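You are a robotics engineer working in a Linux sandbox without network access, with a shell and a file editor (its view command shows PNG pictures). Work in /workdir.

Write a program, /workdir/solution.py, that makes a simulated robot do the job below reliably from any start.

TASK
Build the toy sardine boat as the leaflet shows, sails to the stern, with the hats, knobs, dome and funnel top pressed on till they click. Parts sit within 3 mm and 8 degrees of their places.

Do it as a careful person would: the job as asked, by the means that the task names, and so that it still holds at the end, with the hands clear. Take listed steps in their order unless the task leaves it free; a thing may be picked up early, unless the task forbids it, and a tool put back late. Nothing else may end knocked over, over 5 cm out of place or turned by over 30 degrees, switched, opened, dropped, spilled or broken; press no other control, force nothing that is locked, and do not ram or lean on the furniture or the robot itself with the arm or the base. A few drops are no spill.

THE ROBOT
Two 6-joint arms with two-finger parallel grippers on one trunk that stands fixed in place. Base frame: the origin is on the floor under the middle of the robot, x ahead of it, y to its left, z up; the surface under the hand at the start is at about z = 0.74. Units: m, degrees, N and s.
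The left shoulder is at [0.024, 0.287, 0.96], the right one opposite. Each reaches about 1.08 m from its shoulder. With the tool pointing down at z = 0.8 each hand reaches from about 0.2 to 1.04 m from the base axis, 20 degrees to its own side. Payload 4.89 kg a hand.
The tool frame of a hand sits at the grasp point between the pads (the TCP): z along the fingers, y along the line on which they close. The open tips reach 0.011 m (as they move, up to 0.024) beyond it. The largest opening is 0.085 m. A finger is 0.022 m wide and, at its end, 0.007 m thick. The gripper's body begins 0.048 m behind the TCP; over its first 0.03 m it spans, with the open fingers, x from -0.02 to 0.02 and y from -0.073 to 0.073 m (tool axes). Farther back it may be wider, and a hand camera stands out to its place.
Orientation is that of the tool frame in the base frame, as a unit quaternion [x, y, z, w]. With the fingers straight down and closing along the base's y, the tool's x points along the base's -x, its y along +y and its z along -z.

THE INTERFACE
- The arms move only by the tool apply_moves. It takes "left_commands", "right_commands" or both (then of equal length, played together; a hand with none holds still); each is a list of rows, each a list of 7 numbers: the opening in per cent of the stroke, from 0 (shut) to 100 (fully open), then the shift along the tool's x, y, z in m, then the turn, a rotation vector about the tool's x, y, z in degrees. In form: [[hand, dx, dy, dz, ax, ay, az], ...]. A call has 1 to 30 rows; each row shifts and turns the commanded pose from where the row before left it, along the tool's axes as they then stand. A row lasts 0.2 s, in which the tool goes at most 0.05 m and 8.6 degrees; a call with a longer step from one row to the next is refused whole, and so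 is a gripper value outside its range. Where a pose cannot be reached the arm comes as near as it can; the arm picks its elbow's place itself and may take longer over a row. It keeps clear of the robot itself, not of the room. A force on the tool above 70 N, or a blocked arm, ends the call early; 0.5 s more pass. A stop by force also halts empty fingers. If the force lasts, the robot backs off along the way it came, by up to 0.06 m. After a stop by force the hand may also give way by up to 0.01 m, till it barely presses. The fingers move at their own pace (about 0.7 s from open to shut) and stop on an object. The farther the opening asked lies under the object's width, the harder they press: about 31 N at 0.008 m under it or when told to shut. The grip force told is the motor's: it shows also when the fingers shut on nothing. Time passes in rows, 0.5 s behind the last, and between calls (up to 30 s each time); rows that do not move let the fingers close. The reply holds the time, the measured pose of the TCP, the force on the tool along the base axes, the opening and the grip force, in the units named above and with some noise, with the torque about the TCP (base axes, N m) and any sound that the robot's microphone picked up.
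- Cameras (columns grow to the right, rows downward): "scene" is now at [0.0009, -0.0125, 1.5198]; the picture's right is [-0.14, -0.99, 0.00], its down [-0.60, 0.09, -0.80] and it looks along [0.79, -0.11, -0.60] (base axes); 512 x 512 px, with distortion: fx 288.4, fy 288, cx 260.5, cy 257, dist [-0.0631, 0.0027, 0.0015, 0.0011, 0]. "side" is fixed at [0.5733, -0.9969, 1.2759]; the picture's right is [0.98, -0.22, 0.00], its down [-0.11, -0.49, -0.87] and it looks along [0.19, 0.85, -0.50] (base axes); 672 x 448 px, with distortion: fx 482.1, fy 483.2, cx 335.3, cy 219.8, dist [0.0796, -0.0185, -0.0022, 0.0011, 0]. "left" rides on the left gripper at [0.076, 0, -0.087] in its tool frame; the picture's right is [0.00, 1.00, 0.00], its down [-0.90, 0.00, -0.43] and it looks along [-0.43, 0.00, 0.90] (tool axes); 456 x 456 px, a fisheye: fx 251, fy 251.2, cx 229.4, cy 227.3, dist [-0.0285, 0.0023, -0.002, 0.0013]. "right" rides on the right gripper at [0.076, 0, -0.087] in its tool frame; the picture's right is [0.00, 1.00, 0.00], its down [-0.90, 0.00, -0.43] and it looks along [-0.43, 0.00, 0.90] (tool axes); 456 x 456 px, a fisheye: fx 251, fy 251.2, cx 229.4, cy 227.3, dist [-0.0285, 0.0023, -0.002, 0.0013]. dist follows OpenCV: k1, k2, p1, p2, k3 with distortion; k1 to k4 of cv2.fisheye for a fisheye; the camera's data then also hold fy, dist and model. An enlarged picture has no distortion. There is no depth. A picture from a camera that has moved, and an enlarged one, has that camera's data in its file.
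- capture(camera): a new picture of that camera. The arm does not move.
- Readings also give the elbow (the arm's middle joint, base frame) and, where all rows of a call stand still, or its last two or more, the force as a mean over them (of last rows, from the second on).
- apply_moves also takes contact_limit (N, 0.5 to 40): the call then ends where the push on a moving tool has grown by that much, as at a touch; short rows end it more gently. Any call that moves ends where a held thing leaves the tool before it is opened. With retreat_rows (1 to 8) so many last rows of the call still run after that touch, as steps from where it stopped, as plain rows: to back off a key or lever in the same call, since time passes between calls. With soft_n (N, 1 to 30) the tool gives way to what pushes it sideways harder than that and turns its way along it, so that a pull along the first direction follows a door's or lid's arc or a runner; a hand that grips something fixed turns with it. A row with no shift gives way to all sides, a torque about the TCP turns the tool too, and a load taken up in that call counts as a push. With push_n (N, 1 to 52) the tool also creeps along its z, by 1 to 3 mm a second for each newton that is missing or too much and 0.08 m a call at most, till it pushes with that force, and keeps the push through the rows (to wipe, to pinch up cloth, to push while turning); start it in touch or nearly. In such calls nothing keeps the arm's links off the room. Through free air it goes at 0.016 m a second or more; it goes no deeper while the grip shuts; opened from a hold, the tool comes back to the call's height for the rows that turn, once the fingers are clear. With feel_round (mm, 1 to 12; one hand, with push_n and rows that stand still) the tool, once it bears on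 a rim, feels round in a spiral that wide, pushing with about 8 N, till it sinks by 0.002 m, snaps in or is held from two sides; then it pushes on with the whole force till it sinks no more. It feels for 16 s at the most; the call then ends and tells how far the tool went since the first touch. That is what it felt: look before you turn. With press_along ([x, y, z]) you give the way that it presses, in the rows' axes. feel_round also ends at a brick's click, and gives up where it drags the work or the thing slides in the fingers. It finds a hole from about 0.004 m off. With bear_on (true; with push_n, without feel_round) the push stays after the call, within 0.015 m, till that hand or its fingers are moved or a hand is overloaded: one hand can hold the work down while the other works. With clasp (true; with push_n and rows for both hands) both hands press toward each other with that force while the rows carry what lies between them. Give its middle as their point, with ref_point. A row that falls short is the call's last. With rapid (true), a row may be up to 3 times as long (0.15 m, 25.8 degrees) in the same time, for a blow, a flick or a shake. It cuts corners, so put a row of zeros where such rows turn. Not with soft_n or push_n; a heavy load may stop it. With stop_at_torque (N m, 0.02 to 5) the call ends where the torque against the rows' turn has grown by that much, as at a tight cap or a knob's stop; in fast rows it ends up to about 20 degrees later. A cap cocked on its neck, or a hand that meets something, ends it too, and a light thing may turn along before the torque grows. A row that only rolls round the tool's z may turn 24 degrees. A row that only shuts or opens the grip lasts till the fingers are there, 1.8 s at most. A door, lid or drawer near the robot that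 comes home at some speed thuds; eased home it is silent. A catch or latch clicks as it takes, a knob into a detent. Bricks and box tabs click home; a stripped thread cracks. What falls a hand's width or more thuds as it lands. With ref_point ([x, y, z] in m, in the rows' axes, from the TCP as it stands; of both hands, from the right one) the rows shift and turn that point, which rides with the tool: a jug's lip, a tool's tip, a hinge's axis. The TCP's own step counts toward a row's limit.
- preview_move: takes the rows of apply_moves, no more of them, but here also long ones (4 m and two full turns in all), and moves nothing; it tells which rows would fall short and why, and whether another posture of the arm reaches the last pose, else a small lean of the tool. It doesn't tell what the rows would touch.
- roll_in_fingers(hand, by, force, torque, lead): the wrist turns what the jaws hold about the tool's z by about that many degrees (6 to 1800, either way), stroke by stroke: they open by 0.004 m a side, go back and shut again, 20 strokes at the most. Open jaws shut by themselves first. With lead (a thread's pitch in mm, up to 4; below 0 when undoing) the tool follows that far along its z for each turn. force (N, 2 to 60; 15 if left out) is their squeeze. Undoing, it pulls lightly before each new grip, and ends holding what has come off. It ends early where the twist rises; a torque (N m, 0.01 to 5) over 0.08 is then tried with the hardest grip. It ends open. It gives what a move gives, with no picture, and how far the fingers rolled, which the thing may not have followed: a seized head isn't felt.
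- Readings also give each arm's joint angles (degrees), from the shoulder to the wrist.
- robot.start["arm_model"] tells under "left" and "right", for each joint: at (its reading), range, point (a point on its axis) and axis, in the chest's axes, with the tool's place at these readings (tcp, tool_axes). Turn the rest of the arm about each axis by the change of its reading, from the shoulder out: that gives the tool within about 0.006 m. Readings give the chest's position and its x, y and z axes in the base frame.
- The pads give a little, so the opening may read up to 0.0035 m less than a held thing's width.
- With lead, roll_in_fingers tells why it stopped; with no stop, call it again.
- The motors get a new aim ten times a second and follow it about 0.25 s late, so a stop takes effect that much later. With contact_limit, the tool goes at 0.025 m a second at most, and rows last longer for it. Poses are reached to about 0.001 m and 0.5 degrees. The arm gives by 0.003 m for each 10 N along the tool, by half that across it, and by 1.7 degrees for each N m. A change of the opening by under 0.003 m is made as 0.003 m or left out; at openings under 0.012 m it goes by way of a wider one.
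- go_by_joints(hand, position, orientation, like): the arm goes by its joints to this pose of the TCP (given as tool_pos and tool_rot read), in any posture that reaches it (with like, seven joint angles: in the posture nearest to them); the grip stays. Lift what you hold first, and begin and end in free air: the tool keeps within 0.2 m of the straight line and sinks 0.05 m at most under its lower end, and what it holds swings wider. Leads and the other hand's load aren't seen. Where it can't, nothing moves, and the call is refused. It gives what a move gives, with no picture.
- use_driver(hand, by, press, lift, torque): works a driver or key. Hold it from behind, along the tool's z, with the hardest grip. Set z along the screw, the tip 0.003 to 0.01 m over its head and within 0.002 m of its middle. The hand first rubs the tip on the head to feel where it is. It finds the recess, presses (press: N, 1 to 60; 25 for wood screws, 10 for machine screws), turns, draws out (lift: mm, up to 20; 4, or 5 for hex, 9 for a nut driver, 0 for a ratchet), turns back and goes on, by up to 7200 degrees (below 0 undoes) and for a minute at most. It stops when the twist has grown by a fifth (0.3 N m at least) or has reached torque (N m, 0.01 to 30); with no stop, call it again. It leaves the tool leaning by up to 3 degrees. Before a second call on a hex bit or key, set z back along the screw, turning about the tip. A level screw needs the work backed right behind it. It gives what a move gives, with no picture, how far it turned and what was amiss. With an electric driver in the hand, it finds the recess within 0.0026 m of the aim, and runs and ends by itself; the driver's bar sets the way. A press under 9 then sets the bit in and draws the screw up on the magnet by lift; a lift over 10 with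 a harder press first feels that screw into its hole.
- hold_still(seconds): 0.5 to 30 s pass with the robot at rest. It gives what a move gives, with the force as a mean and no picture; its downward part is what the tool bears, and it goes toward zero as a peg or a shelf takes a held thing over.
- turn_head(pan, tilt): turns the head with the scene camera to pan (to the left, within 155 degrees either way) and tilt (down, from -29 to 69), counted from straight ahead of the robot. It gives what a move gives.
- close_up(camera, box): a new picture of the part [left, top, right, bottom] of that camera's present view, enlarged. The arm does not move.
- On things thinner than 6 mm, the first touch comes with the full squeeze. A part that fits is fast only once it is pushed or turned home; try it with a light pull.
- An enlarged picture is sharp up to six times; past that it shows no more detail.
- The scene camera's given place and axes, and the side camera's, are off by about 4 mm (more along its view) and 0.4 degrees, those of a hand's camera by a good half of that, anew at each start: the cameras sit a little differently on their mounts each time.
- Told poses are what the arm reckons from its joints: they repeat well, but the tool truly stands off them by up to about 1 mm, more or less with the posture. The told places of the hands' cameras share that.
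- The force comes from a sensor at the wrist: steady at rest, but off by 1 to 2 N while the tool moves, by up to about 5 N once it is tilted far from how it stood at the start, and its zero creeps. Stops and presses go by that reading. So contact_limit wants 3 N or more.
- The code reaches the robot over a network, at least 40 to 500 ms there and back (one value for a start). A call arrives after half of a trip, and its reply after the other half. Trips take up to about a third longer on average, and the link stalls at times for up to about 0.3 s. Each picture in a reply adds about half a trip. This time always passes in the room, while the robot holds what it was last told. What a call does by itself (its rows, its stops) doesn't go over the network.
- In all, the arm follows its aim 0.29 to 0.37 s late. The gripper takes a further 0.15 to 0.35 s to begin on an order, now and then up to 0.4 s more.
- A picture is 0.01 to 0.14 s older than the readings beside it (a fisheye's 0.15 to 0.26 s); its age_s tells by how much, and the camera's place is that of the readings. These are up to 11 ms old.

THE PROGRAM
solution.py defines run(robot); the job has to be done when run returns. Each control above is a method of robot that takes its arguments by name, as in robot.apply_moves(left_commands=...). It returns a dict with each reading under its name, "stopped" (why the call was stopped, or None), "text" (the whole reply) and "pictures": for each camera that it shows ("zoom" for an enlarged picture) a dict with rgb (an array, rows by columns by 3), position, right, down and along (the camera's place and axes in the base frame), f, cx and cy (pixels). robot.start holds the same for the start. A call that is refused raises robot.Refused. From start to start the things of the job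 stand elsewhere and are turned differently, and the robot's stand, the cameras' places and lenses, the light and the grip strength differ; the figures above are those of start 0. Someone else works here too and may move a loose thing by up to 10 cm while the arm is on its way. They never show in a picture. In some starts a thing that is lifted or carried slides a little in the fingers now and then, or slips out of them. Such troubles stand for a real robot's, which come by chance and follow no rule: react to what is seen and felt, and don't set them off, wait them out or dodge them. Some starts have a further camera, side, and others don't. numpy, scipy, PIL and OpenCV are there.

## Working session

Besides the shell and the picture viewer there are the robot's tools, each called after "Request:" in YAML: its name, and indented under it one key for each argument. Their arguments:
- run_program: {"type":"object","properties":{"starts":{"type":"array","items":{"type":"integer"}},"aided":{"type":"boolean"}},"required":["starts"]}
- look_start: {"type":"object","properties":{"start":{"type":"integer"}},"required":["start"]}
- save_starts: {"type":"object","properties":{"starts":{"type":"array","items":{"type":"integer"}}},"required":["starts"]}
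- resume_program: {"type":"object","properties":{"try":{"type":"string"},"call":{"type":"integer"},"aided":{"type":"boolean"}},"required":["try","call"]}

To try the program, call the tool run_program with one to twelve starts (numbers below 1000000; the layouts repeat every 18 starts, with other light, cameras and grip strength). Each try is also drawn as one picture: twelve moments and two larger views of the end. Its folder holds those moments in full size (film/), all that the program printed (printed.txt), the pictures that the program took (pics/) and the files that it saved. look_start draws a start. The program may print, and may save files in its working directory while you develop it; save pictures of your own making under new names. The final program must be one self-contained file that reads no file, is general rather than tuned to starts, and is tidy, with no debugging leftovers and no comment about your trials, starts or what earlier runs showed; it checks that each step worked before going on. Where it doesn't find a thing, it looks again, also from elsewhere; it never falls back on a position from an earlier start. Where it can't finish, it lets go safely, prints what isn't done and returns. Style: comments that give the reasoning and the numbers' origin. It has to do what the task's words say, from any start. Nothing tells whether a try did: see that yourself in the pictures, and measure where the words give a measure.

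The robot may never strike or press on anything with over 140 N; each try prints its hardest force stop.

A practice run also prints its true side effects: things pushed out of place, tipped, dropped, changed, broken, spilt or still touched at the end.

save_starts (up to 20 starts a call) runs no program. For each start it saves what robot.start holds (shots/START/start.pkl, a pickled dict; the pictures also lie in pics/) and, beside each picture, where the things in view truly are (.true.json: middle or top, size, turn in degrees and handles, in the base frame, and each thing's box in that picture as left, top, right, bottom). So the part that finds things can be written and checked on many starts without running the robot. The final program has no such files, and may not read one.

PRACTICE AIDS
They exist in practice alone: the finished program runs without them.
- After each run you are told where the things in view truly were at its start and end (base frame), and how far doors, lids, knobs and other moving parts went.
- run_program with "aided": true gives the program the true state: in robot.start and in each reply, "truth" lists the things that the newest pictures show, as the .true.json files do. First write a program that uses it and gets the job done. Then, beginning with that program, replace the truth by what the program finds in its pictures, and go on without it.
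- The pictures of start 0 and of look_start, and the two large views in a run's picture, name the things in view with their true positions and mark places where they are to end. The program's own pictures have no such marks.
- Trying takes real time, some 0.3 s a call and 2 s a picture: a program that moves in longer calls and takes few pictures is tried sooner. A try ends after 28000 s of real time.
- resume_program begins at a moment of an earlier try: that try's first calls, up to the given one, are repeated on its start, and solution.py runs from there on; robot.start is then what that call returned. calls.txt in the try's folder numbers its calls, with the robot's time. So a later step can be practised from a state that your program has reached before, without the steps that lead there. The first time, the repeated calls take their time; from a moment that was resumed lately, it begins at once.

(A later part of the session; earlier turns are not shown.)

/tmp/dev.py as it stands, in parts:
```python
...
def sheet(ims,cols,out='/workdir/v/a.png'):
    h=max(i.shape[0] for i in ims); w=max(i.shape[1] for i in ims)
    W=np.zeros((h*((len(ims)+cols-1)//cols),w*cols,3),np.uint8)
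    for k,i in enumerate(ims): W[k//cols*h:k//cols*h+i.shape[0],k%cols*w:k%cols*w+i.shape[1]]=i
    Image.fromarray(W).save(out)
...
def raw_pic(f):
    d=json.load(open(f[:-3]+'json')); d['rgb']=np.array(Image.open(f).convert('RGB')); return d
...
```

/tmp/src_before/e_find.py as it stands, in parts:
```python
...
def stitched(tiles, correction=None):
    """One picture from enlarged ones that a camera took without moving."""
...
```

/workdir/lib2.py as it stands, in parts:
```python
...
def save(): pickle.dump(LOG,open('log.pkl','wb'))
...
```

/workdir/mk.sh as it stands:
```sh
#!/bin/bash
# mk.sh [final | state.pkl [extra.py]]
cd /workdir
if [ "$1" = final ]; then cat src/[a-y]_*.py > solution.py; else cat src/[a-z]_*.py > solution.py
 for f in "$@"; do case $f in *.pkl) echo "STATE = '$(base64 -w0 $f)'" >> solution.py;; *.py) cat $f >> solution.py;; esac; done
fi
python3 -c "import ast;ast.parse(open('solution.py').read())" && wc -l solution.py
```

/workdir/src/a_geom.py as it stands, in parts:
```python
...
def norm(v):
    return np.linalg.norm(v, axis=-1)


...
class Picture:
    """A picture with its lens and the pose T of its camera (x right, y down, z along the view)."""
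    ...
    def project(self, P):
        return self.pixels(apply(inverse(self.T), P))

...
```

Request:
run_program:
  starts: [257,258,259,260,261,262,263,264,265,266,267,268]

```text
start 257: the program ran to its end; ended at 795 s after 392 calls; force stops 0; side effects: none; picture: runs/040_start257/film.png
truly, at the start (base frame, m): boat hull middle [0.93, 0.043, 0.805], turned -94.0 degrees; boat cabin middle [0.924, 0.461, 0.752], turned 37.0 degrees; boat wheelhouse middle [0.745, 0.29, 0.751], turned -156.0 degrees; wheelhouse roof middle [0.67, 0.421, 0.744], turned -164.0 degrees; boat funnel middle [0.736, 0.212, 0.753], turned -44.0 degrees; red boat lamp middle [0.85, 0.373, 0.749], turned 131.0 degrees; green boat lamp middle [0.797, 0.158, 0.749], turned -164.0 degrees; boat lifebuoy middle [0.738, 0.156, 0.744], turned 1.0 degrees; sardine block middle [0.754, -0.364, 0.749], turned 159.0 degrees; sardine block middle [0.954, -0.239, 0.749], turned 154.0 degrees; toy skipper middle [0.759, 0.057, 0.764], turned 175.0 degrees; toy deckhand middle [0.722, -0.052, 0.764], turned -26.0 degrees; main sail middle [0.788, -0.28, 0.844], turned 149.0 degrees; mizzen sail middle [0.974, 0.352, 0.82], turned -176.0 degrees; funnel top middle [0.679, 0.163, 0.746], turned 5.0 degrees; radar dome middle [0.807, -0.091, 0.751], turned -55.0 degrees
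truly, at the end (base frame, m): boat hull middle [0.93, 0.043, 0.805], turned -94.0 degrees; boat cabin middle [0.934, 0.102, 0.794], turned 86.0 degrees; boat wheelhouse middle [0.935, 0.103, 0.817], turned -94.0 degrees; wheelhouse roof middle [0.934, 0.103, 0.832], turned -94.0 degrees; boat funnel middle [0.935, 0.121, 0.849], turned -49.0 degrees; red boat lamp middle [0.96, -0.056, 0.791], turned 91.0 degrees; green boat lamp middle [0.885, -0.051, 0.791], turned 168.0 degrees; boat lifebuoy middle [0.918, -0.107, 0.786], turned 11.0 degrees; sardine block middle [0.926, -0.005, 0.791], turned -94.0 degrees; sardine block middle [0.928, 0.031, 0.791], turned -94.0 degrees; toy skipper middle [0.907, 0.179, 0.806], turned 112.0 degrees; toy deckhand middle [0.973, 0.174, 0.806], turned -78.0 degrees; main sail middle [0.928, -0.007, 0.874], turned -94.0 degrees; mizzen sail middle [0.945, 0.245, 0.85], turned -94.0 degrees; funnel top middle [0.936, 0.122, 0.868], turned 13.0 degrees; radar dome middle [0.933, 0.084, 0.847], turned -84.0 degrees
The boat is built.

start 258: the program ran to its end; ended at 806 s after 351 calls; force stops 0; side effects: none; picture: runs/040_start258/film.png
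truly, at the start (base frame, m): boat hull middle [0.893, 0.074, 0.805], turned -91.0 degrees; boat cabin middle [0.711, 0.509, 0.752], turned -117.0 degrees; boat wheelhouse middle [1.052, 0.423, 0.751], turned -125.0 degrees; wheelhouse roof middle [0.707, 0.119, 0.744], turned 24.0 degrees; boat funnel middle [0.798, 0.53, 0.753], turned 31.0 degrees; red boat lamp middle [0.686, 0.244, 0.749], turned -136.0 degrees; green boat lamp middle [0.768, -0.066, 0.749], turned -114.0 degrees; boat lifebuoy middle [0.737, -0.015, 0.744], turned -110.0 degrees; sardine block middle [0.837, -0.257, 0.749], turned 91.0 degrees; sardine block middle [0.801, -0.192, 0.749], turned 79.0 degrees; toy skipper middle [0.717, -0.279, 0.764], turned 11.0 degrees; toy deckhand middle [0.801, 0.006, 0.764], turned 1.0 degrees; main sail middle [0.938, -0.354, 0.844], turned -157.0 degrees; mizzen sail middle [0.852, 0.354, 0.82], turned 167.0 degrees; funnel top middle [0.751, 0.217, 0.746], turned -112.0 degrees; radar dome middle [0.773, 0.429, 0.751], turned 34.0 degrees
truly, at the end (base frame, m): boat hull middle [0.892, 0.075, 0.805], turned -91.0 degrees; boat cabin middle [0.892, 0.134, 0.794], turned -91.0 degrees; boat wheelhouse middle [0.892, 0.134, 0.817], turned -91.0 degrees; wheelhouse roof middle [0.893, 0.135, 0.832], turned -91.0 degrees; boat funnel middle [0.893, 0.154, 0.849], turned 16.0 degrees; red boat lamp middle [0.929, -0.022, 0.791], turned -149.0 degrees; green boat lamp middle [0.853, -0.021, 0.791], turned -116.0 degrees; boat lifebuoy middle [0.89, -0.076, 0.786], turned -80.0 degrees; sardine block middle [0.892, 0.063, 0.791], turned -90.0 degrees; sardine block middle [0.891, 0.027, 0.791], turned 89.0 degrees; toy skipper middle [0.861, 0.209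, 0.806], turned 13.0 degrees; toy deckhand middle [0.927, 0.208, 0.806], turned 44.0 degrees; main sail middle [0.892, 0.025, 0.874], turned -91.0 degrees; mizzen sail middle [0.894, 0.277, 0.85], turned -91.0 degrees; funnel top middle [0.893, 0.154, 0.868], turned -111.0 degrees; radar dome middle [0.893, 0.116, 0.847], turned -28.0 degrees
The boat is built.

start 259: the program ran to its end; ended at 990 s after 473 calls; force stops 0; side effects: none; picture: runs/040_start259/film.png
truly, at the start (base frame, m): boat hull middle [0.947, 0.143, 0.805], turned 93.0 degrees; boat cabin middle [0.746, 0.524, 0.752], turned 15.0 degrees; boat wheelhouse middle [0.719, 0.385, 0.751], turned 159.0 degrees; wheelhouse roof middle [0.858, 0.529, 0.744], turned -153.0 degrees; boat funnel middle [0.794, 0.038, 0.753], turned -8.0 degrees; red boat lamp middle [0.802, 0.213, 0.749], turned -21.0 degrees; green boat lamp middle [0.716, 0.237, 0.749], turned 41.0 degrees; boat lifebuoy middle [0.717, 0.142, 0.744], turned -93.0 degrees; sardine block middle [0.84, -0.131, 0.749], turned 39.0 degrees; sardine block middle [0.905, -0.335, 0.749], turned -27.0 degrees; toy skipper middle [0.778, -0.406, 0.764], turned -157.0 degrees; toy deckhand middle [0.84, 0.121, 0.764], turned 35.0 degrees; main sail middle [1.012, -0.182, 0.844], turned 145.0 degrees; mizzen sail middle [0.878, 0.403, 0.82], turned 168.0 degrees; funnel top middle [0.747, 0.62, 0.746], turned -88.0 degrees; radar dome middle [0.705, 0.307, 0.751], turned 86.0 degrees
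truly, at the end (base frame, m): boat hull middle [0.947, 0.143, 0.805], turned 93.0 degrees; boat cabin middle [0.95, 0.083, 0.794], turned 93.0 degrees; boat wheelhouse middle [0.95, 0.084, 0.817], turned 93.0 degrees; wheelhouse roof middle [0.95, 0.084, 0.832], turned -87.0 degrees; boat funnel middle [0.951, 0.065, 0.849], turned -13.0 degrees; red boat lamp middle [0.904, 0.237, 0.791], turned -9.0 degrees; green boat lamp middle [0.98, 0.241, 0.791], turned 36.0 degrees; boat lifebuoy middle [0.939, 0.293, 0.786], turned -120.0 degrees; sardine block middle [0.944, 0.192, 0.791], turned -87.0 degrees; sardine block middle [0.946, 0.154, 0.791], turned -87.0 degrees; toy skipper middle [0.987, 0.011, 0.806], turned 135.0 degrees; toy deckhand middle [0.921, 0.008, 0.806], turned 51.0 degrees; main sail middle [0.945, 0.192, 0.874], turned 93.0 degrees; mizzen sail middle [0.956, -0.06, 0.85], turned 93.0 degrees; funnel top middle [0.951, 0.064, 0.868], turned -156.0 degrees; radar dome middle [0.949, 0.102, 0.847], turned 33.0 degrees
The boat is built.

start 260: the program ran to its end; ended at 872 s after 388 calls; force stops 0; side effects: none; picture: runs/040_start260/film.png
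truly, at the start (base frame, m): boat hull middle [0.902, 0.122, 0.805], turned -94.0 degrees; boat cabin middle [0.719, 0.438, 0.752], turned 173.0 degrees; boat wheelhouse middle [0.721, 0.152, 0.751], turned -113.0 degrees; wheelhouse roof middle [0.704, 0.275, 0.744], turned 45.0 degrees; boat funnel middle [0.735, 0.565, 0.753], turned 170.0 degrees; red boat lamp middle [0.788, 0.375, 0.749], turned 111.0 degrees; green boat lamp middle [0.659, 0.135, 0.749], turned -127.0 degrees; boat lifebuoy middle [0.701, 0.03, 0.744], turned 31.0 degrees; sardine block middle [0.734, -0.271, 0.749], turned 13.0 degrees; sardine block middle [0.711, -0.075, 0.749], turned 152.0 degrees; toy skipper middle [0.797, -0.006, 0.764], turned -29.0 degrees; toy deckhand middle [0.72, -0.368, 0.764], turned -37.0 degrees; main sail middle [0.938, -0.174, 0.844], turned 170.0 degrees; mizzen sail middle [0.855, 0.447, 0.82], turned 159.0 degrees; funnel top middle [0.913, 0.527, 0.746], turned 176.0 degrees; radar dome middle [0.679, 0.373, 0.751], turned -72.0 degrees
truly, at the end (base frame, m): boat hull middle [0.902, 0.122, 0.805], turned -94.0 degrees; boat cabin middle [0.905, 0.181, 0.794], turned 86.0 degrees; boat wheelhouse middle [0.906, 0.181, 0.817], turned -94.0 degrees; wheelhouse roof middle [0.906, 0.182, 0.832], turned -94.0 degrees; boat funnel middle [0.907, 0.201, 0.849], turned 130.0 degrees; red boat lamp middle [0.933, 0.024, 0.791], turned 78.0 degrees; green boat lamp middle [0.858, 0.029, 0.791], turned -133.0 degrees; boat lifebuoy middle [0.893, -0.027, 0.786], turned -90.0 degrees; sardine block middle [0.901, 0.111, 0.791], turned -94.0 degrees; sardine block middle [0.899, 0.073, 0.791], turned -94.0 degrees; toy skipper middle [0.878, 0.258,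 0.806], turned -110.0 degrees; toy deckhand middle [0.944, 0.254, 0.806], turned -83.0 degrees; main sail middle [0.9, 0.073, 0.874], turned -94.0 degrees; mizzen sail middle [0.915, 0.324, 0.85], turned -94.0 degrees; funnel top middle [0.907, 0.201, 0.868], turned 156.0 degrees; radar dome middle [0.905, 0.163, 0.847], turned -49.0 degrees
The boat is built.

start 261: the program ran to its end; ended at 1245 s after 483 calls; force stops 0; side effects: none; picture: runs/040_start261/film.png
truly, at the start (base frame, m): boat hull middle [0.914, 0.073, 0.805], turned -73.0 degrees; boat cabin middle [0.709, 0.373, 0.752], turned 94.0 degrees; boat wheelhouse middle [0.738, 0.117, 0.751], turned -158.0 degrees; wheelhouse roof middle [0.807, 0.391, 0.744], turned -79.0 degrees; boat funnel middle [0.693, 0.508, 0.753], turned -91.0 degrees; red boat lamp middle [0.678, 0.185, 0.749], turned -66.0 degrees; green boat lamp middle [0.712, -0.242, 0.749], turned -77.0 degrees; boat lifebuoy middle [0.71, -0.152, 0.744], turned -38.0 degrees; sardine block middle [0.755, -0.321, 0.749], turned 58.0 degrees; sardine block middle [0.851, -0.191, 0.749], turned 43.0 degrees; toy skipper middle [0.746, -0.05, 0.764], turned 163.0 degrees; toy deckhand middle [0.67, -0.352, 0.764], turned 22.0 degrees; main sail middle [1.042, -0.204, 0.844], turned -142.0 degrees; mizzen sail middle [0.957, 0.365, 0.82], turned -154.0 degrees; funnel top middle [0.637, 0.311, 0.746], turned -124.0 degrees; radar dome middle [0.718, 0.007, 0.751], turned 136.0 degrees
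truly, at the end (base frame, m): boat hull middle [0.914, 0.073, 0.805], turned -73.0 degrees; boat cabin middle [0.897, 0.131, 0.794], turned 107.0 degrees; boat wheelhouse middle [0.896, 0.131, 0.817], turned 107.0 degrees; wheelhouse roof middle [0.896, 0.13, 0.832], turned -73.0 degrees; boat funnel middle [0.891, 0.148, 0.849], turned -119.0 degrees; red boat lamp middle [0.978, -0.008, 0.791], turned -67.0 degrees; green boat lamp middle [0.905, -0.03, 0.791], turned -64.0 degrees; boat lifebuoy middle [0.957, -0.07, 0.786], turned -36.0 degrees; sardine block middle [0.917, 0.062, 0.791], turned 107.0 degrees; sardine block middle [0.928, 0.027, 0.791], turned 107.0 degrees; toy skipper middle [0.843, 0.192, 0.806], turned 131.0 degrees; toy deckhand middle [0.907, 0.211, 0.806], turned 50.0 degrees; main sail middle [0.929, 0.026, 0.874], turned -73.0 degrees; mizzen sail middle [0.855, 0.267, 0.85], turned -73.0 degrees; funnel top middle [0.891, 0.149, 0.868], turned -138.0 degrees; radar dome middle [0.902, 0.112, 0.847], turned 138.0 degrees
Setback: the white hat has slipped.
The boat is built.

start 262: the program ran to its end; ended at 876 s after 402 calls; force stops 0; side effects: none; picture: runs/040_start262/film.png
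truly, at the start (base frame, m): boat hull middle [0.942, -0.003, 0.805], turned -90.0 degrees; boat cabin middle [1.007, 0.363, 0.752], turned 5.0 degrees; boat wheelhouse middle [0.752, -0.025, 0.751], turned -85.0 degrees; wheelhouse roof middle [0.772, 0.378, 0.744], turned -136.0 degrees; boat funnel middle [0.717, 0.275, 0.753], turned -126.0 degrees; red boat lamp middle [0.768, 0.265, 0.749], turned 141.0 degrees; green boat lamp middle [0.76, -0.158, 0.749], turned -61.0 degrees; boat lifebuoy middle [0.702, -0.273, 0.744], turned -134.0 degrees; sardine block middle [0.696, -0.145, 0.749], turned -63.0 degrees; sardine block middle [0.821, -0.127, 0.749], turned 125.0 degrees; toy skipper middle [0.772, -0.285, 0.764], turned 66.0 degrees; toy deckhand middle [0.996, -0.24, 0.764], turned 129.0 degrees; main sail middle [0.953, -0.351, 0.844], turned -160.0 degrees; mizzen sail middle [0.767, 0.196, 0.82], turned -175.0 degrees; funnel top middle [0.645, 0.018, 0.746], turned -143.0 degrees; radar dome middle [0.846, -0.056, 0.751], turned -50.0 degrees
truly, at the end (base frame, m): boat hull middle [0.941, -0.002, 0.805], turned -90.0 degrees; boat cabin middle [0.941, 0.057, 0.794], turned -91.0 degrees; boat wheelhouse middle [0.941, 0.057, 0.817], turned -90.0 degrees; wheelhouse roof middle [0.941, 0.058, 0.832], turned -90.0 degrees; boat funnel middle [0.941, 0.077, 0.849], turned -151.0 degrees; red boat lamp middle [0.978, -0.099, 0.791], turned 163.0 degrees; green boat lamp middle [0.902, -0.098, 0.791], turned -94.0 degrees; boat lifebuoy middle [0.94, -0.152, 0.786], turned 105.0 degrees; sardine block middle [0.941, -0.014, 0.791], turned -90.0 degrees; sardine block middle [0.94, -0.051, 0.791], turned -90.0 degrees; toy skipper middle [0.909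, 0.132, 0.806], turned 68.0 degrees; toy deckhand middle [0.975, 0.132, 0.806], turned 114.0 degrees; main sail middle [0.942, -0.052, 0.874], turned -90.0 degrees; mizzen sail middle [0.943, 0.2, 0.85], turned -90.0 degrees; funnel top middle [0.942, 0.077, 0.868], turned -142.0 degrees; radar dome middle [0.941, 0.039, 0.847], turned 14.0 degrees
The boat is built.

start 263: the program ran to its end; ended at 879 s after 400 calls; force stops 0; side effects: none; picture: runs/040_start263/film.png
truly, at the start (base frame, m): boat hull middle [0.918, 0.137, 0.805], turned 78.0 degrees; boat cabin middle [0.752, 0.269, 0.752], turned -102.0 degrees; boat wheelhouse middle [0.98, 0.476, 0.751], turned 120.0 degrees; wheelhouse roof middle [0.716, 0.527, 0.744], turned 25.0 degrees; boat funnel middle [0.652, 0.283, 0.753], turned 13.0 degrees; red boat lamp middle [0.697, -0.034, 0.749], turned -96.0 degrees; green boat lamp middle [0.73, -0.126, 0.749], turned -3.0 degrees; boat lifebuoy middle [0.646, 0.346, 0.744], turned 170.0 degrees; sardine block middle [0.635, 0.188, 0.749], turned -162.0 degrees; sardine block middle [0.896, -0.112, 0.749], turned -177.0 degrees; toy skipper middle [0.79, -0.386, 0.764], turned -76.0 degrees; toy deckhand middle [0.985, -0.135, 0.764], turned 162.0 degrees; main sail middle [0.829, -0.243, 0.844], turned 175.0 degrees; mizzen sail middle [0.871, 0.45, 0.82], turned 166.0 degrees; funnel top middle [0.742, 0.131, 0.746], turned 129.0 degrees; radar dome middle [0.695, 0.424, 0.751], turned 34.0 degrees
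truly, at the end (base frame, m): boat hull middle [0.916, 0.137, 0.805], turned 78.0 degrees; boat cabin middle [0.903, 0.078, 0.794], turned -102.0 degrees; boat wheelhouse middle [0.903, 0.078, 0.817], turned 78.0 degrees; wheelhouse roof middle [0.903, 0.078, 0.832], turned 78.0 degrees; boat funnel middle [0.9, 0.06, 0.849], turned -2.0 degrees; red boat lamp middle [0.899, 0.239, 0.791], turned -78.0 degrees; green boat lamp middle [0.973, 0.223, 0.791], turned 15.0 degrees; boat lifebuoy middle [0.948, 0.283, 0.786], turned -156.0 degrees; sardine block middle [0.919, 0.148, 0.791], turned -102.0 degrees; sardine block middle [0.927, 0.184, 0.791], turned -102.0 degrees; toy skipper middle [0.921, -0.002, 0.806], turned -16.0 degrees; toy deckhand middle [0.856, 0.012, 0.806], turned 163.0 degrees; main sail middle [0.929, 0.185, 0.874], turned 78.0 degrees; mizzen sail middle [0.874, -0.062, 0.85], turned 78.0 degrees; funnel top middle [0.9, 0.06, 0.868], turned -110.0 degrees; radar dome middle [0.908, 0.097, 0.847], turned -53.0 degrees
Setback: the cabin is not where it was seen.
The boat is built.

start 264: the program ran to its end; ended at 1464 s after 529 calls; force stops 0; side effects: none; picture: runs/040_start264/film.png
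truly, at the start (base frame, m): boat hull middle [0.979, -0.015, 0.805], turned -93.0 degrees; boat cabin middle [0.731, 0.374, 0.752], turned -84.0 degrees; boat wheelhouse middle [0.856, 0.454, 0.751], turned 141.0 degrees; wheelhouse roof middle [1.009, 0.4, 0.744], turned -58.0 degrees; boat funnel middle [0.698, 0.205, 0.753], turned 45.0 degrees; red boat lamp middle [0.853, -0.245, 0.749], turned -179.0 degrees; green boat lamp middle [0.855, 0.043, 0.749], turned -133.0 degrees; boat lifebuoy middle [0.735, -0.231, 0.744], turned -123.0 degrees; sardine block middle [0.834, -0.058, 0.749], turned -69.0 degrees; sardine block middle [0.734, -0.321, 0.749], turned -6.0 degrees; toy skipper middle [0.798, -0.116, 0.764], turned 88.0 degrees; toy deckhand middle [0.897, -0.285, 0.764], turned 37.0 degrees; main sail middle [0.95, -0.357, 0.844], turned -172.0 degrees; mizzen sail middle [0.959, 0.275, 0.82], turned -178.0 degrees; funnel top middle [0.86, 0.162, 0.746], turned -150.0 degrees; radar dome middle [0.782, 0.296, 0.751], turned 79.0 degrees
truly, at the end (base frame, m): boat hull middle [0.979, -0.015, 0.805], turned -93.0 degrees; boat cabin middle [0.982, 0.045, 0.794], turned -93.0 degrees; boat wheelhouse middle [0.982, 0.046, 0.817], turned 87.0 degrees; wheelhouse roof middle [0.982, 0.046, 0.832], turned -93.0 degrees; boat funnel middle [0.984, 0.064, 0.849], turned 27.0 degrees; red boat lamp middle [1.012, -0.112, 0.791], turned -165.0 degrees; green boat lamp middle [0.936, -0.108, 0.791], turned -152.0 degrees; boat lifebuoy middle [0.971, -0.164, 0.786], turned -82.0 degrees; sardine block middle [0.978, -0.026, 0.791], turned 87.0 degrees; sardine block middle [0.976, -0.063, 0.791], turned 87.0 degrees; toy skipper middle [0.954,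 0.121, 0.806], turned 70.0 degrees; toy deckhand middle [1.02, 0.117, 0.806], turned 78.0 degrees; main sail middle [0.978, -0.064, 0.874], turned -93.0 degrees; mizzen sail middle [0.991, 0.188, 0.85], turned -94.0 degrees; funnel top middle [0.984, 0.064, 0.868], turned -17.0 degrees; radar dome middle [0.982, 0.026, 0.847], turned 101.0 degrees
Setback: the radar dome is not where it was seen.
Setback: the funnel top has slipped.
Setback: the main sail has slipped.
The boat is built.

start 265: the program ran to its end; ended at 1019 s after 416 calls; force stops 0; side effects: none; picture: runs/040_start265/film.png
truly, at the start (base frame, m): boat hull middle [0.875, 0.076, 0.805], turned -88.0 degrees; boat cabin middle [0.725, 0.441, 0.752], turned -178.0 degrees; boat wheelhouse middle [0.899, 0.478, 0.751], turned -88.0 degrees; wheelhouse roof middle [0.798, 0.6, 0.744], turned -53.0 degrees; boat funnel middle [0.777, 0.118, 0.753], turned 97.0 degrees; red boat lamp middle [0.719, 0.118, 0.749], turned 158.0 degrees; green boat lamp middle [0.712, 0.043, 0.749], turned -1.0 degrees; boat lifebuoy middle [0.653, 0.225, 0.744], turned 128.0 degrees; sardine block middle [0.721, -0.113, 0.749], turned 92.0 degrees; sardine block middle [0.759, -0.183, 0.749], turned -74.0 degrees; toy skipper middle [0.758, 0.188, 0.764], turned -77.0 degrees; toy deckhand middle [0.959, -0.373, 0.764], turned 122.0 degrees; main sail middle [0.936, -0.298, 0.844], turned 153.0 degrees; mizzen sail middle [0.864, 0.396, 0.82], turned -174.0 degrees; funnel top middle [0.953, 0.354, 0.746], turned -17.0 degrees; radar dome middle [0.838, 0.314, 0.751], turned -117.0 degrees
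truly, at the end (base frame, m): boat hull middle [0.875, 0.076, 0.805], turned -88.0 degrees; boat cabin middle [0.873, 0.135, 0.794], turned 92.0 degrees; boat wheelhouse middle [0.873, 0.136, 0.817], turned -88.0 degrees; wheelhouse roof middle [0.873, 0.136, 0.832], turned -88.0 degrees; boat funnel middle [0.873, 0.155, 0.849], turned 99.0 degrees; red boat lamp middle [0.916, -0.019, 0.791], turned 150.0 degrees; green boat lamp middle [0.84, -0.021, 0.791], turned -15.0 degrees; boat lifebuoy middle [0.88, -0.075, 0.786], turned 130.0 degrees; sardine block middle [0.877, 0.027, 0.791], turned -88.0 degrees; sardine block middle [0.875, 0.064, 0.791], turned 92.0 degrees; toy skipper middle [0.838, 0.208, 0.806], turned -152.0 degrees; toy deckhand middle [0.904, 0.211, 0.806], turned 94.0 degrees; main sail middle [0.877, 0.027, 0.874], turned -88.0 degrees; mizzen sail middle [0.868, 0.278, 0.85], turned -88.0 degrees; funnel top middle [0.872, 0.155, 0.868], turned -46.0 degrees; radar dome middle [0.874, 0.117, 0.847], turned 100.0 degrees
Setback: the main sail, as it is held, cannot be brought to its place.
The boat is built.

start 266: the program ran to its end; ended at 810 s after 373 calls; force stops 0; side effects: none; picture: runs/040_start266/film.png
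truly, at the start (base frame, m): boat hull middle [0.875, -0.05, 0.805], turned -84.0 degrees; boat cabin middle [0.689, 0.397, 0.752], turned -1.0 degrees; boat wheelhouse middle [0.733, 0.274, 0.751], turned -91.0 degrees; wheelhouse roof middle [0.784, 0.419, 0.744], turned -78.0 degrees; boat funnel middle [0.964, 0.435, 0.753], turned 70.0 degrees; red boat lamp middle [0.811, 0.25, 0.749], turned -135.0 degrees; green boat lamp middle [0.938, -0.302, 0.749], turned -136.0 degrees; boat lifebuoy middle [0.729, 0.081, 0.744], turned -136.0 degrees; sardine block middle [0.737, -0.274, 0.749], turned 1.0 degrees; sardine block middle [0.706, -0.469, 0.749], turned 130.0 degrees; toy skipper middle [0.726, -0.357, 0.764], turned -73.0 degrees; toy deckhand middle [0.779, -0.485, 0.764], turned 40.0 degrees; main sail middle [0.864, -0.355, 0.844], turned -168.0 degrees; mizzen sail middle [0.909, 0.252, 0.82], turned -146.0 degrees; funnel top middle [0.908, 0.348, 0.746], turned 37.0 degrees; radar dome middle [0.765, 0.013, 0.751], turned -157.0 degrees
truly, at the end (base frame, m): boat hull middle [0.875, -0.049, 0.805], turned -85.0 degrees; boat cabin middle [0.869, 0.011, 0.794], turned 95.0 degrees; boat wheelhouse middle [0.869, 0.011, 0.817], turned -85.0 degrees; wheelhouse roof middle [0.869, 0.011, 0.832], turned -85.0 degrees; boat funnel middle [0.867, 0.03, 0.849], turned 22.0 degrees; red boat lamp middle [0.921, -0.141, 0.791], turned -172.0 degrees; green boat lamp middle [0.845, -0.148, 0.791], turned -150.0 degrees; boat lifebuoy middle [0.889, -0.198, 0.786], turned 167.0 degrees; sardine block middle [0.879, -0.097, 0.791], turned 95.0 degrees; sardine block middle [0.876, -0.061, 0.791], turned -85.0 degrees; toy skipper middle [0.829,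 0.081, 0.806], turned -99.0 degrees; toy deckhand middle [0.895, 0.088, 0.806], turned 30.0 degrees; main sail middle [0.879, -0.098, 0.874], turned -85.0 degrees; mizzen sail middle [0.855, 0.152, 0.85], turned -84.0 degrees; funnel top middle [0.867, 0.029, 0.868], turned 54.0 degrees; radar dome middle [0.871, -0.008, 0.847], turned -115.0 degrees
Setback: the lifebuoy is not where it was seen.
The boat is built.

start 267: the program ran to its end; ended at 767 s after 368 calls; force stops 0; side effects: none; picture: runs/040_start267/film.png
truly, at the start (base frame, m): boat hull middle [0.896, 0.026, 0.805], turned -81.0 degrees; boat cabin middle [0.736, 0.486, 0.752], turned -5.0 degrees; boat wheelhouse middle [0.97, 0.563, 0.751], turned 51.0 degrees; wheelhouse roof middle [0.939, 0.42, 0.744], turned 73.0 degrees; boat funnel middle [0.821, 0.266, 0.753], turned -168.0 degrees; red boat lamp middle [0.686, 0.303, 0.749], turned 55.0 degrees; green boat lamp middle [0.639, -0.052, 0.749], turned -13.0 degrees; boat lifebuoy middle [0.76, -0.075, 0.744], turned 49.0 degrees; sardine block middle [0.696, 0.07, 0.749], turned -174.0 degrees; sardine block middle [0.731, 0.209, 0.749], turned -144.0 degrees; toy skipper middle [0.676, -0.085, 0.764], turned 7.0 degrees; toy deckhand middle [0.752, -0.328, 0.764], turned 93.0 degrees; main sail middle [0.9, -0.241, 0.844], turned 178.0 degrees; mizzen sail middle [0.819, 0.366, 0.82], turned 164.0 degrees; funnel top middle [0.88, 0.587, 0.746], turned 50.0 degrees; radar dome middle [0.766, 0.014, 0.751], turned -24.0 degrees
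truly, at the end (base frame, m): boat hull middle [0.896, 0.026, 0.805], turned -81.0 degrees; boat cabin middle [0.886, 0.085, 0.794], turned -81.0 degrees; boat wheelhouse middle [0.886, 0.086, 0.817], turned 99.0 degrees; wheelhouse roof middle [0.886, 0.085, 0.832], turned -81.0 degrees; boat funnel middle [0.883, 0.104, 0.849], turned 80.0 degrees; red boat lamp middle [0.948, -0.063, 0.791], turned 26.0 degrees; green boat lamp middle [0.872, -0.075, 0.791], turned 26.0 degrees; boat lifebuoy middle [0.919, -0.123, 0.786], turned -64.0 degrees; sardine block middle [0.897, 0.015, 0.791], turned -81.0 degrees; sardine block middle [0.903, -0.022, 0.791], turned -81.0 degrees; toy skipper middle [0.842, 0.154, 0.806], turned -31.0 degrees; toy deckhand middle [0.907, 0.164, 0.806], turned 55.0 degrees; main sail middle [0.903, -0.023, 0.874], turned -81.0 degrees; mizzen sail middle [0.864, 0.226, 0.85], turned -81.0 degrees; funnel top middle [0.883, 0.104, 0.868], turned 32.0 degrees; radar dome middle [0.889, 0.066, 0.847], turned -60.0 degrees
The boat is built.

start 268: the program ran to its end; ended at 986 s after 399 calls; force stops 0; side effects: none; picture: runs/040_start268/film.png
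truly, at the start (base frame, m): boat hull middle [0.883, 0.048, 0.805], turned -91.0 degrees; boat cabin middle [0.88, 0.579, 0.752], turned 164.0 degrees; boat wheelhouse middle [0.676, 0.228, 0.751], turned -120.0 degrees; wheelhouse roof middle [0.782, 0.462, 0.744], turned 12.0 degrees; boat funnel middle [0.891, 0.283, 0.753], turned -84.0 degrees; red boat lamp middle [0.684, 0.11, 0.749], turned 109.0 degrees; green boat lamp middle [0.719, -0.113, 0.749], turned 18.0 degrees; boat lifebuoy middle [0.768, -0.298, 0.744], turned -3.0 degrees; sardine block middle [0.757, 0.013, 0.749], turned 122.0 degrees; sardine block middle [0.716, -0.187, 0.749], turned 31.0 degrees; toy skipper middle [0.663, -0.298, 0.764], turned -133.0 degrees; toy deckhand middle [0.757, -0.362, 0.764], turned -109.0 degrees; main sail middle [0.927, -0.323, 0.844], turned 179.0 degrees; mizzen sail middle [0.937, 0.381, 0.82], turned -145.0 degrees; funnel top middle [0.704, 0.508, 0.746], turned 179.0 degrees; radar dome middle [0.742, 0.083, 0.751], turned -63.0 degrees
truly, at the end (base frame, m): boat hull middle [0.884, 0.048, 0.805], turned -91.0 degrees; boat cabin middle [0.885, 0.109, 0.794], turned 89.0 degrees; boat wheelhouse middle [0.885, 0.109, 0.817], turned 89.0 degrees; wheelhouse roof middle [0.885, 0.109, 0.832], turned -91.0 degrees; boat funnel middle [0.885, 0.127, 0.849], turned -171.0 degrees; red boat lamp middle [0.92, -0.049, 0.791], turned 95.0 degrees; green boat lamp middle [0.844, -0.047, 0.791], turned 17.0 degrees; boat lifebuoy middle [0.881, -0.103, 0.786], turned 10.0 degrees; sardine block middle [0.883, 0.0, 0.791], turned -91.0 degrees; sardine block middle [0.884, 0.037, 0.791], turned -91.0 degrees; toy skipper middle [0.853, 0.182, 0.806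], turned -134.0 degrees; toy deckhand middle [0.919, 0.182, 0.806], turned -144.0 degrees; main sail middle [0.885, -0.001, 0.874], turned -91.0 degrees; mizzen sail middle [0.887, 0.251, 0.85], turned -91.0 degrees; funnel top middle [0.885, 0.127, 0.868], turned 161.0 degrees; radar dome middle [0.884, 0.089, 0.847], turned -91.0 degrees
The boat is built.
```

```bash
cd /workdir; for d in runs/038_* runs/040_*; do echo "$d snaps $(grep -c 'heard=snap' $d/log.txt) err $(grep -c ERROR $d/log.txt) noclick $(grep -c 'No click' $d/printed.txt) stops $(grep -c '     STOP' $d/log.txt) thud $(grep -c thud $d/log.txt) $(grep '^end' $d/log.txt)"; done; ls runs/040_start257 | grep -v -E '^(f[0-9]|state)'; ls runs/040_start257/pics | tail -14; ls runs/040_start257/film
```

```text
runs/038_start245 snaps 6 err 0 noclick 0 stops 1 thud 0 end 451 1790
runs/038_start246 snaps 6 err 0 noclick 0 stops 0 thud 0 end 396 1707
runs/038_start247 snaps 6 err 0 noclick 0 stops 2 thud 2 end 461 1833
runs/038_start248 snaps 6 err 0 noclick 0 stops 0 thud 0 end 363 1475
runs/038_start249 snaps 6 err 0 noclick 0 stops 0 thud 0 end 360 1323
runs/038_start250 snaps 6 err 0 noclick 0 stops 0 thud 0 end 354 1279
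runs/038_start251 snaps 6 err 0 noclick 0 stops 0 thud 0 end 438 1803
runs/038_start252 snaps 6 err 0 noclick 0 stops 0 thud 0 end 342 1271
runs/038_start253 snaps 6 err 0 noclick 0 stops 0 thud 0 end 404 1692
runs/038_start254 snaps 0 err 0 noclick 0 stops 0 thud 2 end 423 2059
runs/038_start255 snaps 6 err 0 noclick 0 stops 0 thud 0 end 347 1415
runs/038_start256 snaps 6 err 0 noclick 0 stops 0 thud 0 end 406 1575
runs/040_start257 snaps 6 err 0 noclick 0 stops 0 thud 0 end 392 1402
runs/040_start258 snaps 6 err 0 noclick 0 stops 0 thud 0 end 351 1343
runs/040_start259 snaps 6 err 0 noclick 0 stops 0 thud 0 end 473 1724
runs/040_start260 snaps 6 err 0 noclick 0 stops 0 thud 0 end 388 1511
runs/040_start261 snaps 6 err 0 noclick 0 stops 1 thud 0 end 483 1878
runs/040_start262 snaps 6 err 0 noclick 0 stops 0 thud 0 end 402 1471
runs/040_start263 snaps 6 err 0 noclick 0 stops 0 thud 0 end 400 1525
runs/040_start264 snaps 6 err 0 noclick 0 stops 2 thud 0 end 529 2319
runs/040_start265 snaps 6 err 0 noclick 0 stops 0 thud 0 end 416 1637
runs/040_start266 snaps 6 err 0 noclick 0 stops 0 thud 0 end 373 1391
runs/040_start267 snaps 6 err 0 noclick 0 stops 0 thud 0 end 368 1282
runs/040_start268 snaps 6 err 0 noclick 0 stops 0 thud 0 end 399 1590
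calls.txt
film
film.png
log.txt
pics
printed.txt
solution.py
430_scene.json
430_scene.png
431_zoom.json
431_zoom.png
432_zoom.json
432_zoom.png
433_zoom.json
433_zoom.png
434_zoom.json
434_zoom.png
435_zoom.json
435_zoom.png
436_zoom.json
436_zoom.png
00_0s.png
01_23s.png
02_81s.png
03_129s.png
04_163s.png
05_207s.png
06_262s.png
07_331s.png
08_409s.png
09_566s.png
10_705s.png
11_795s.png
```

```bash
cd /workdir && sed -n '/^def raw_pic/,/^def [a-z]*(/p' dev.py | head -12; cat > endsheet.py <<'E'
from dev import *
ims=[]
for d in sorted(_g.glob(f'runs/{sys.argv[1]}_*')):
    Z=sorted(_g.glob(d+'/pics/*_zoom.png'),key=lambda f:int(f.split('/')[-1].split('_')[0]))[-6:]
    P=stitched([raw_pic(f) for f in Z])
    c=[]
    for f in Z[-2:]:
        q=Picture(raw_pic(f)); r=q.T[:3,:3]@np.r_[(q.size/2-q.centre)/q.f,1]; c.append(P.project(q.T[:3,3]+r))
    u,v=np.mean(c,0).astype(int); w=int(np.linalg.norm(c[0]-c[1])*1.12)
    im=np.pad(P.rgb,((999,999),(999,999),(0,0)))[999+v-int(w*.5):999+v+int(w*.66),999+u-w:999+u+w]
    im=cv2.resize(im,(600,348),interpolation=cv2.INTER_AREA); cv2.putText(im,d[-3:],(5,25),0,.8,(255,255,0),2); ims.append(im)
sheet(ims,3)
E
python3 endsheet.py 040
```

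```text
def raw_pic(f):
    d=json.load(open(f[:-3]+'json')); d['rgb']=np.array(Image.open(f).convert('RGB')); return d
def surveys(run):Traceback (most recent call last):
  File "/workdir/endsheet.py", line 3, in <module>
    for d in sorted(_g.glob(f'runs/{sys.argv[1]}_*')):
                    ^^
NameError: name '_g' is not defined
```

View /workdir/v/a.png

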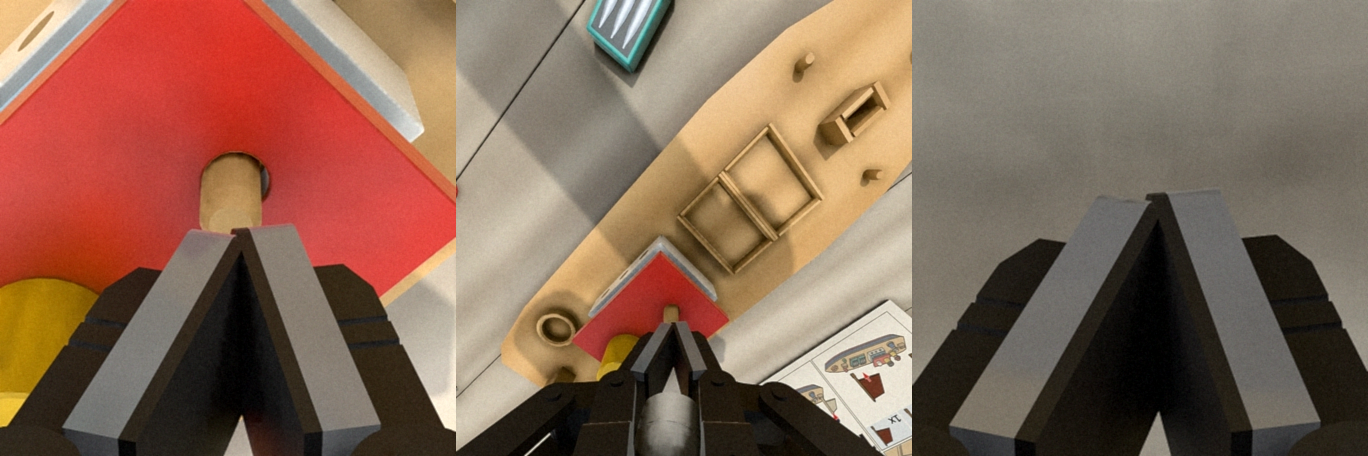

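```bash
cd /workdir && sed -i 's/^from dev import \*/from dev import *\nimport glob as _g/' endsheet.py && python3 endsheet.py 040 && cp v/a.png v/end040.png
```

```text
(no output)
```

View /workdir/v/end040.png

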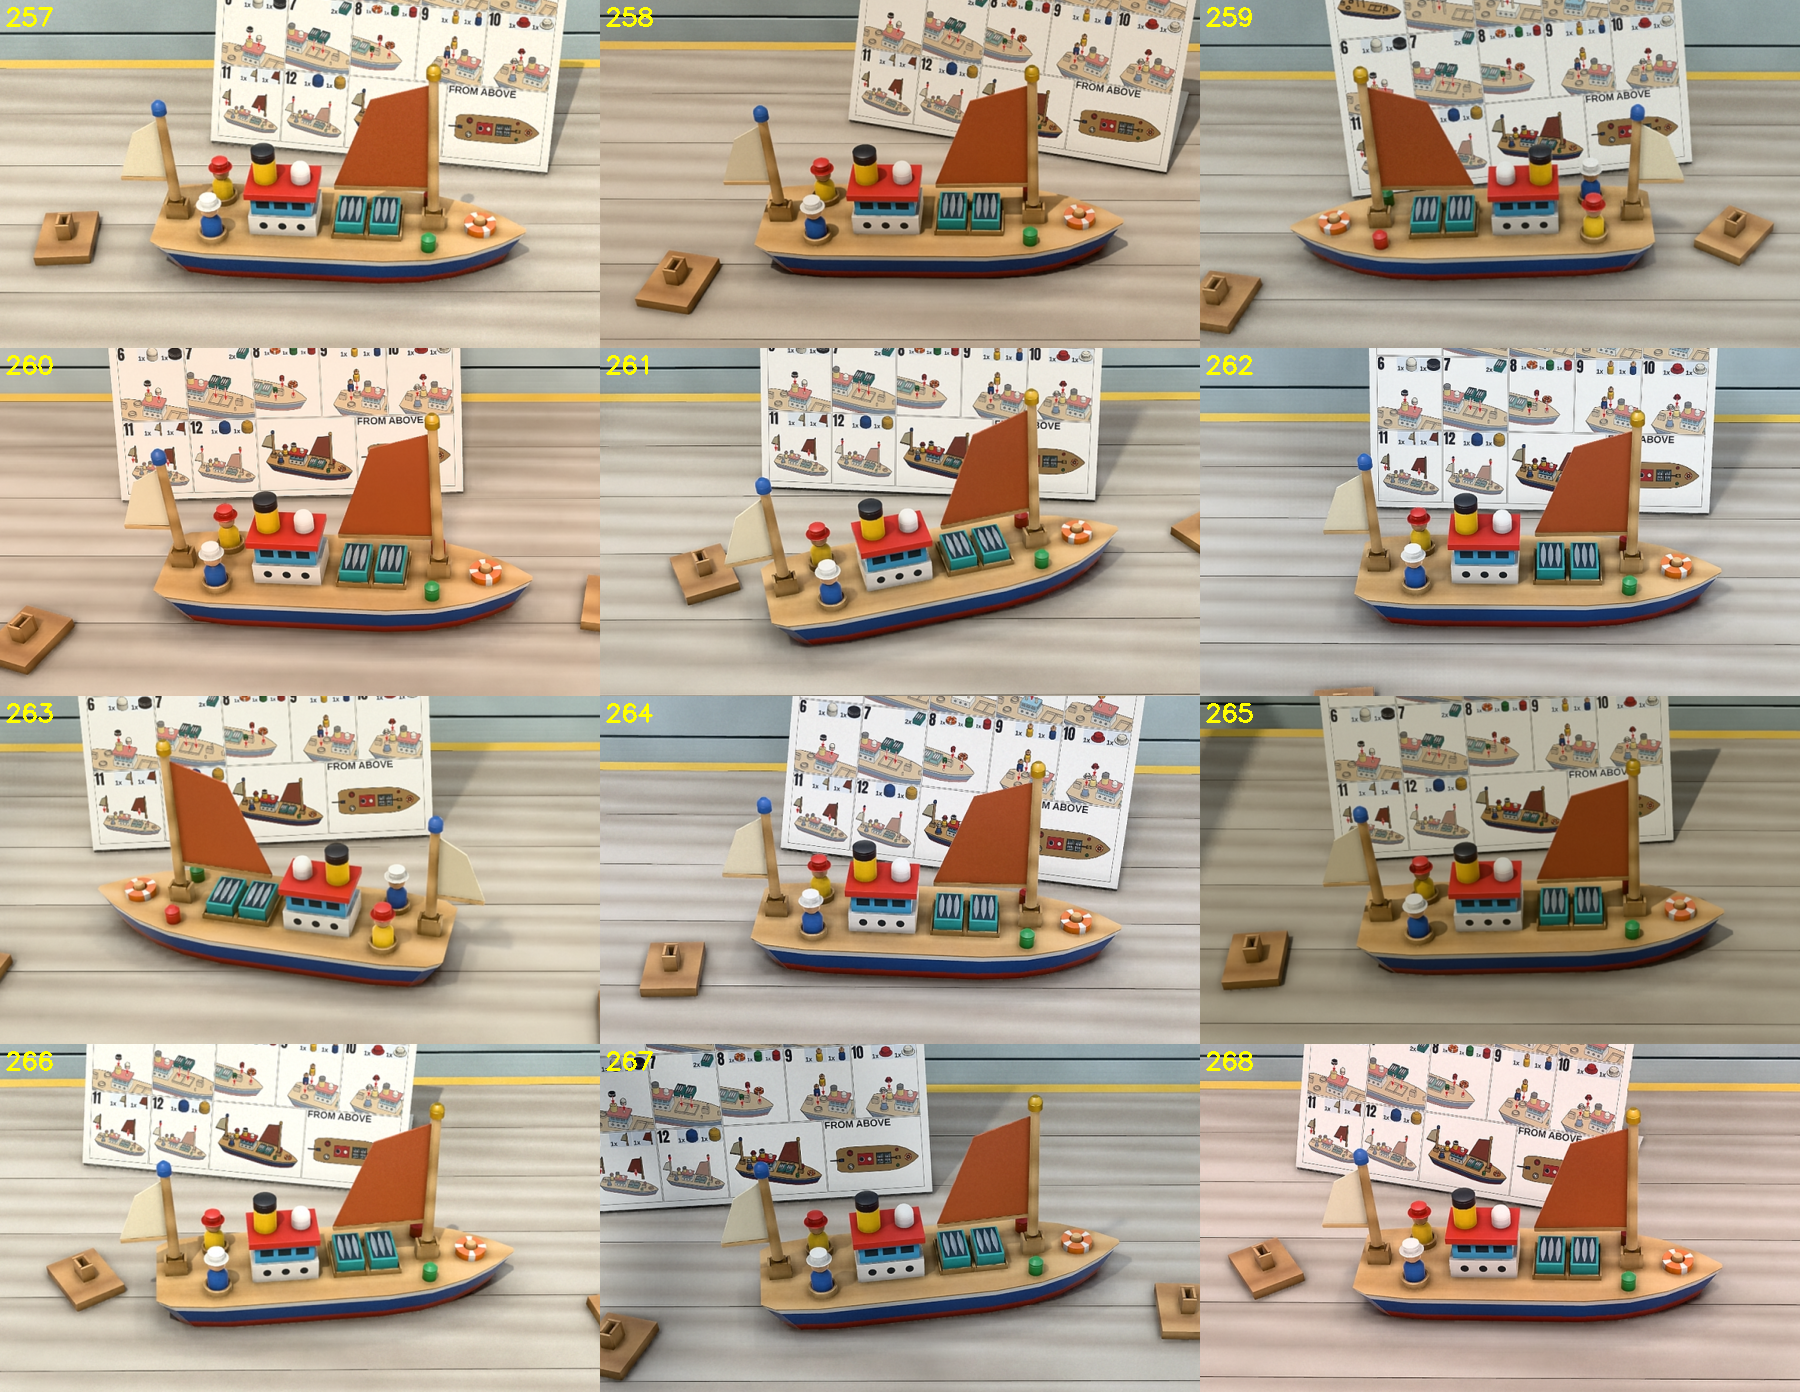

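```bash
cd /workdir && python3 -c "
from PIL import Image
im=Image.open('runs/036_start243/film.png'); print(im.size)
w,h=im.size; im.crop((0,int(h*0.55),w,h)).save('v/b.png')"
```

```text
(1280, 1000)
```

View /workdir/v/b.png

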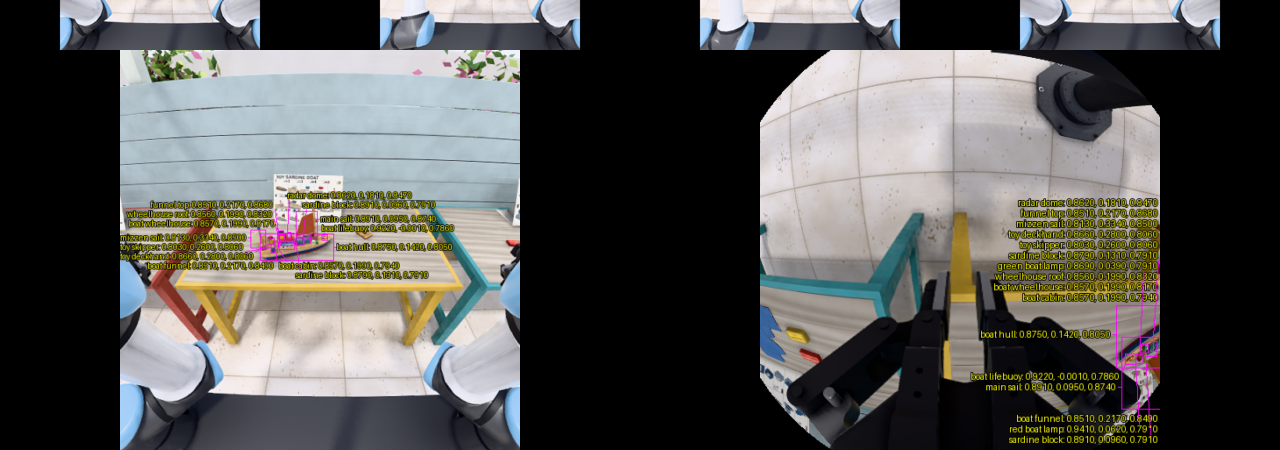

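```bash
cd /workdir && ./mk.sh final && cmp solution.py final_039.py; python3 lint.py; grep -c -E 'DBG|pickle|open\(|truth' solution.py
```

```text
2431 solution.py
unused def run
long []
0
```

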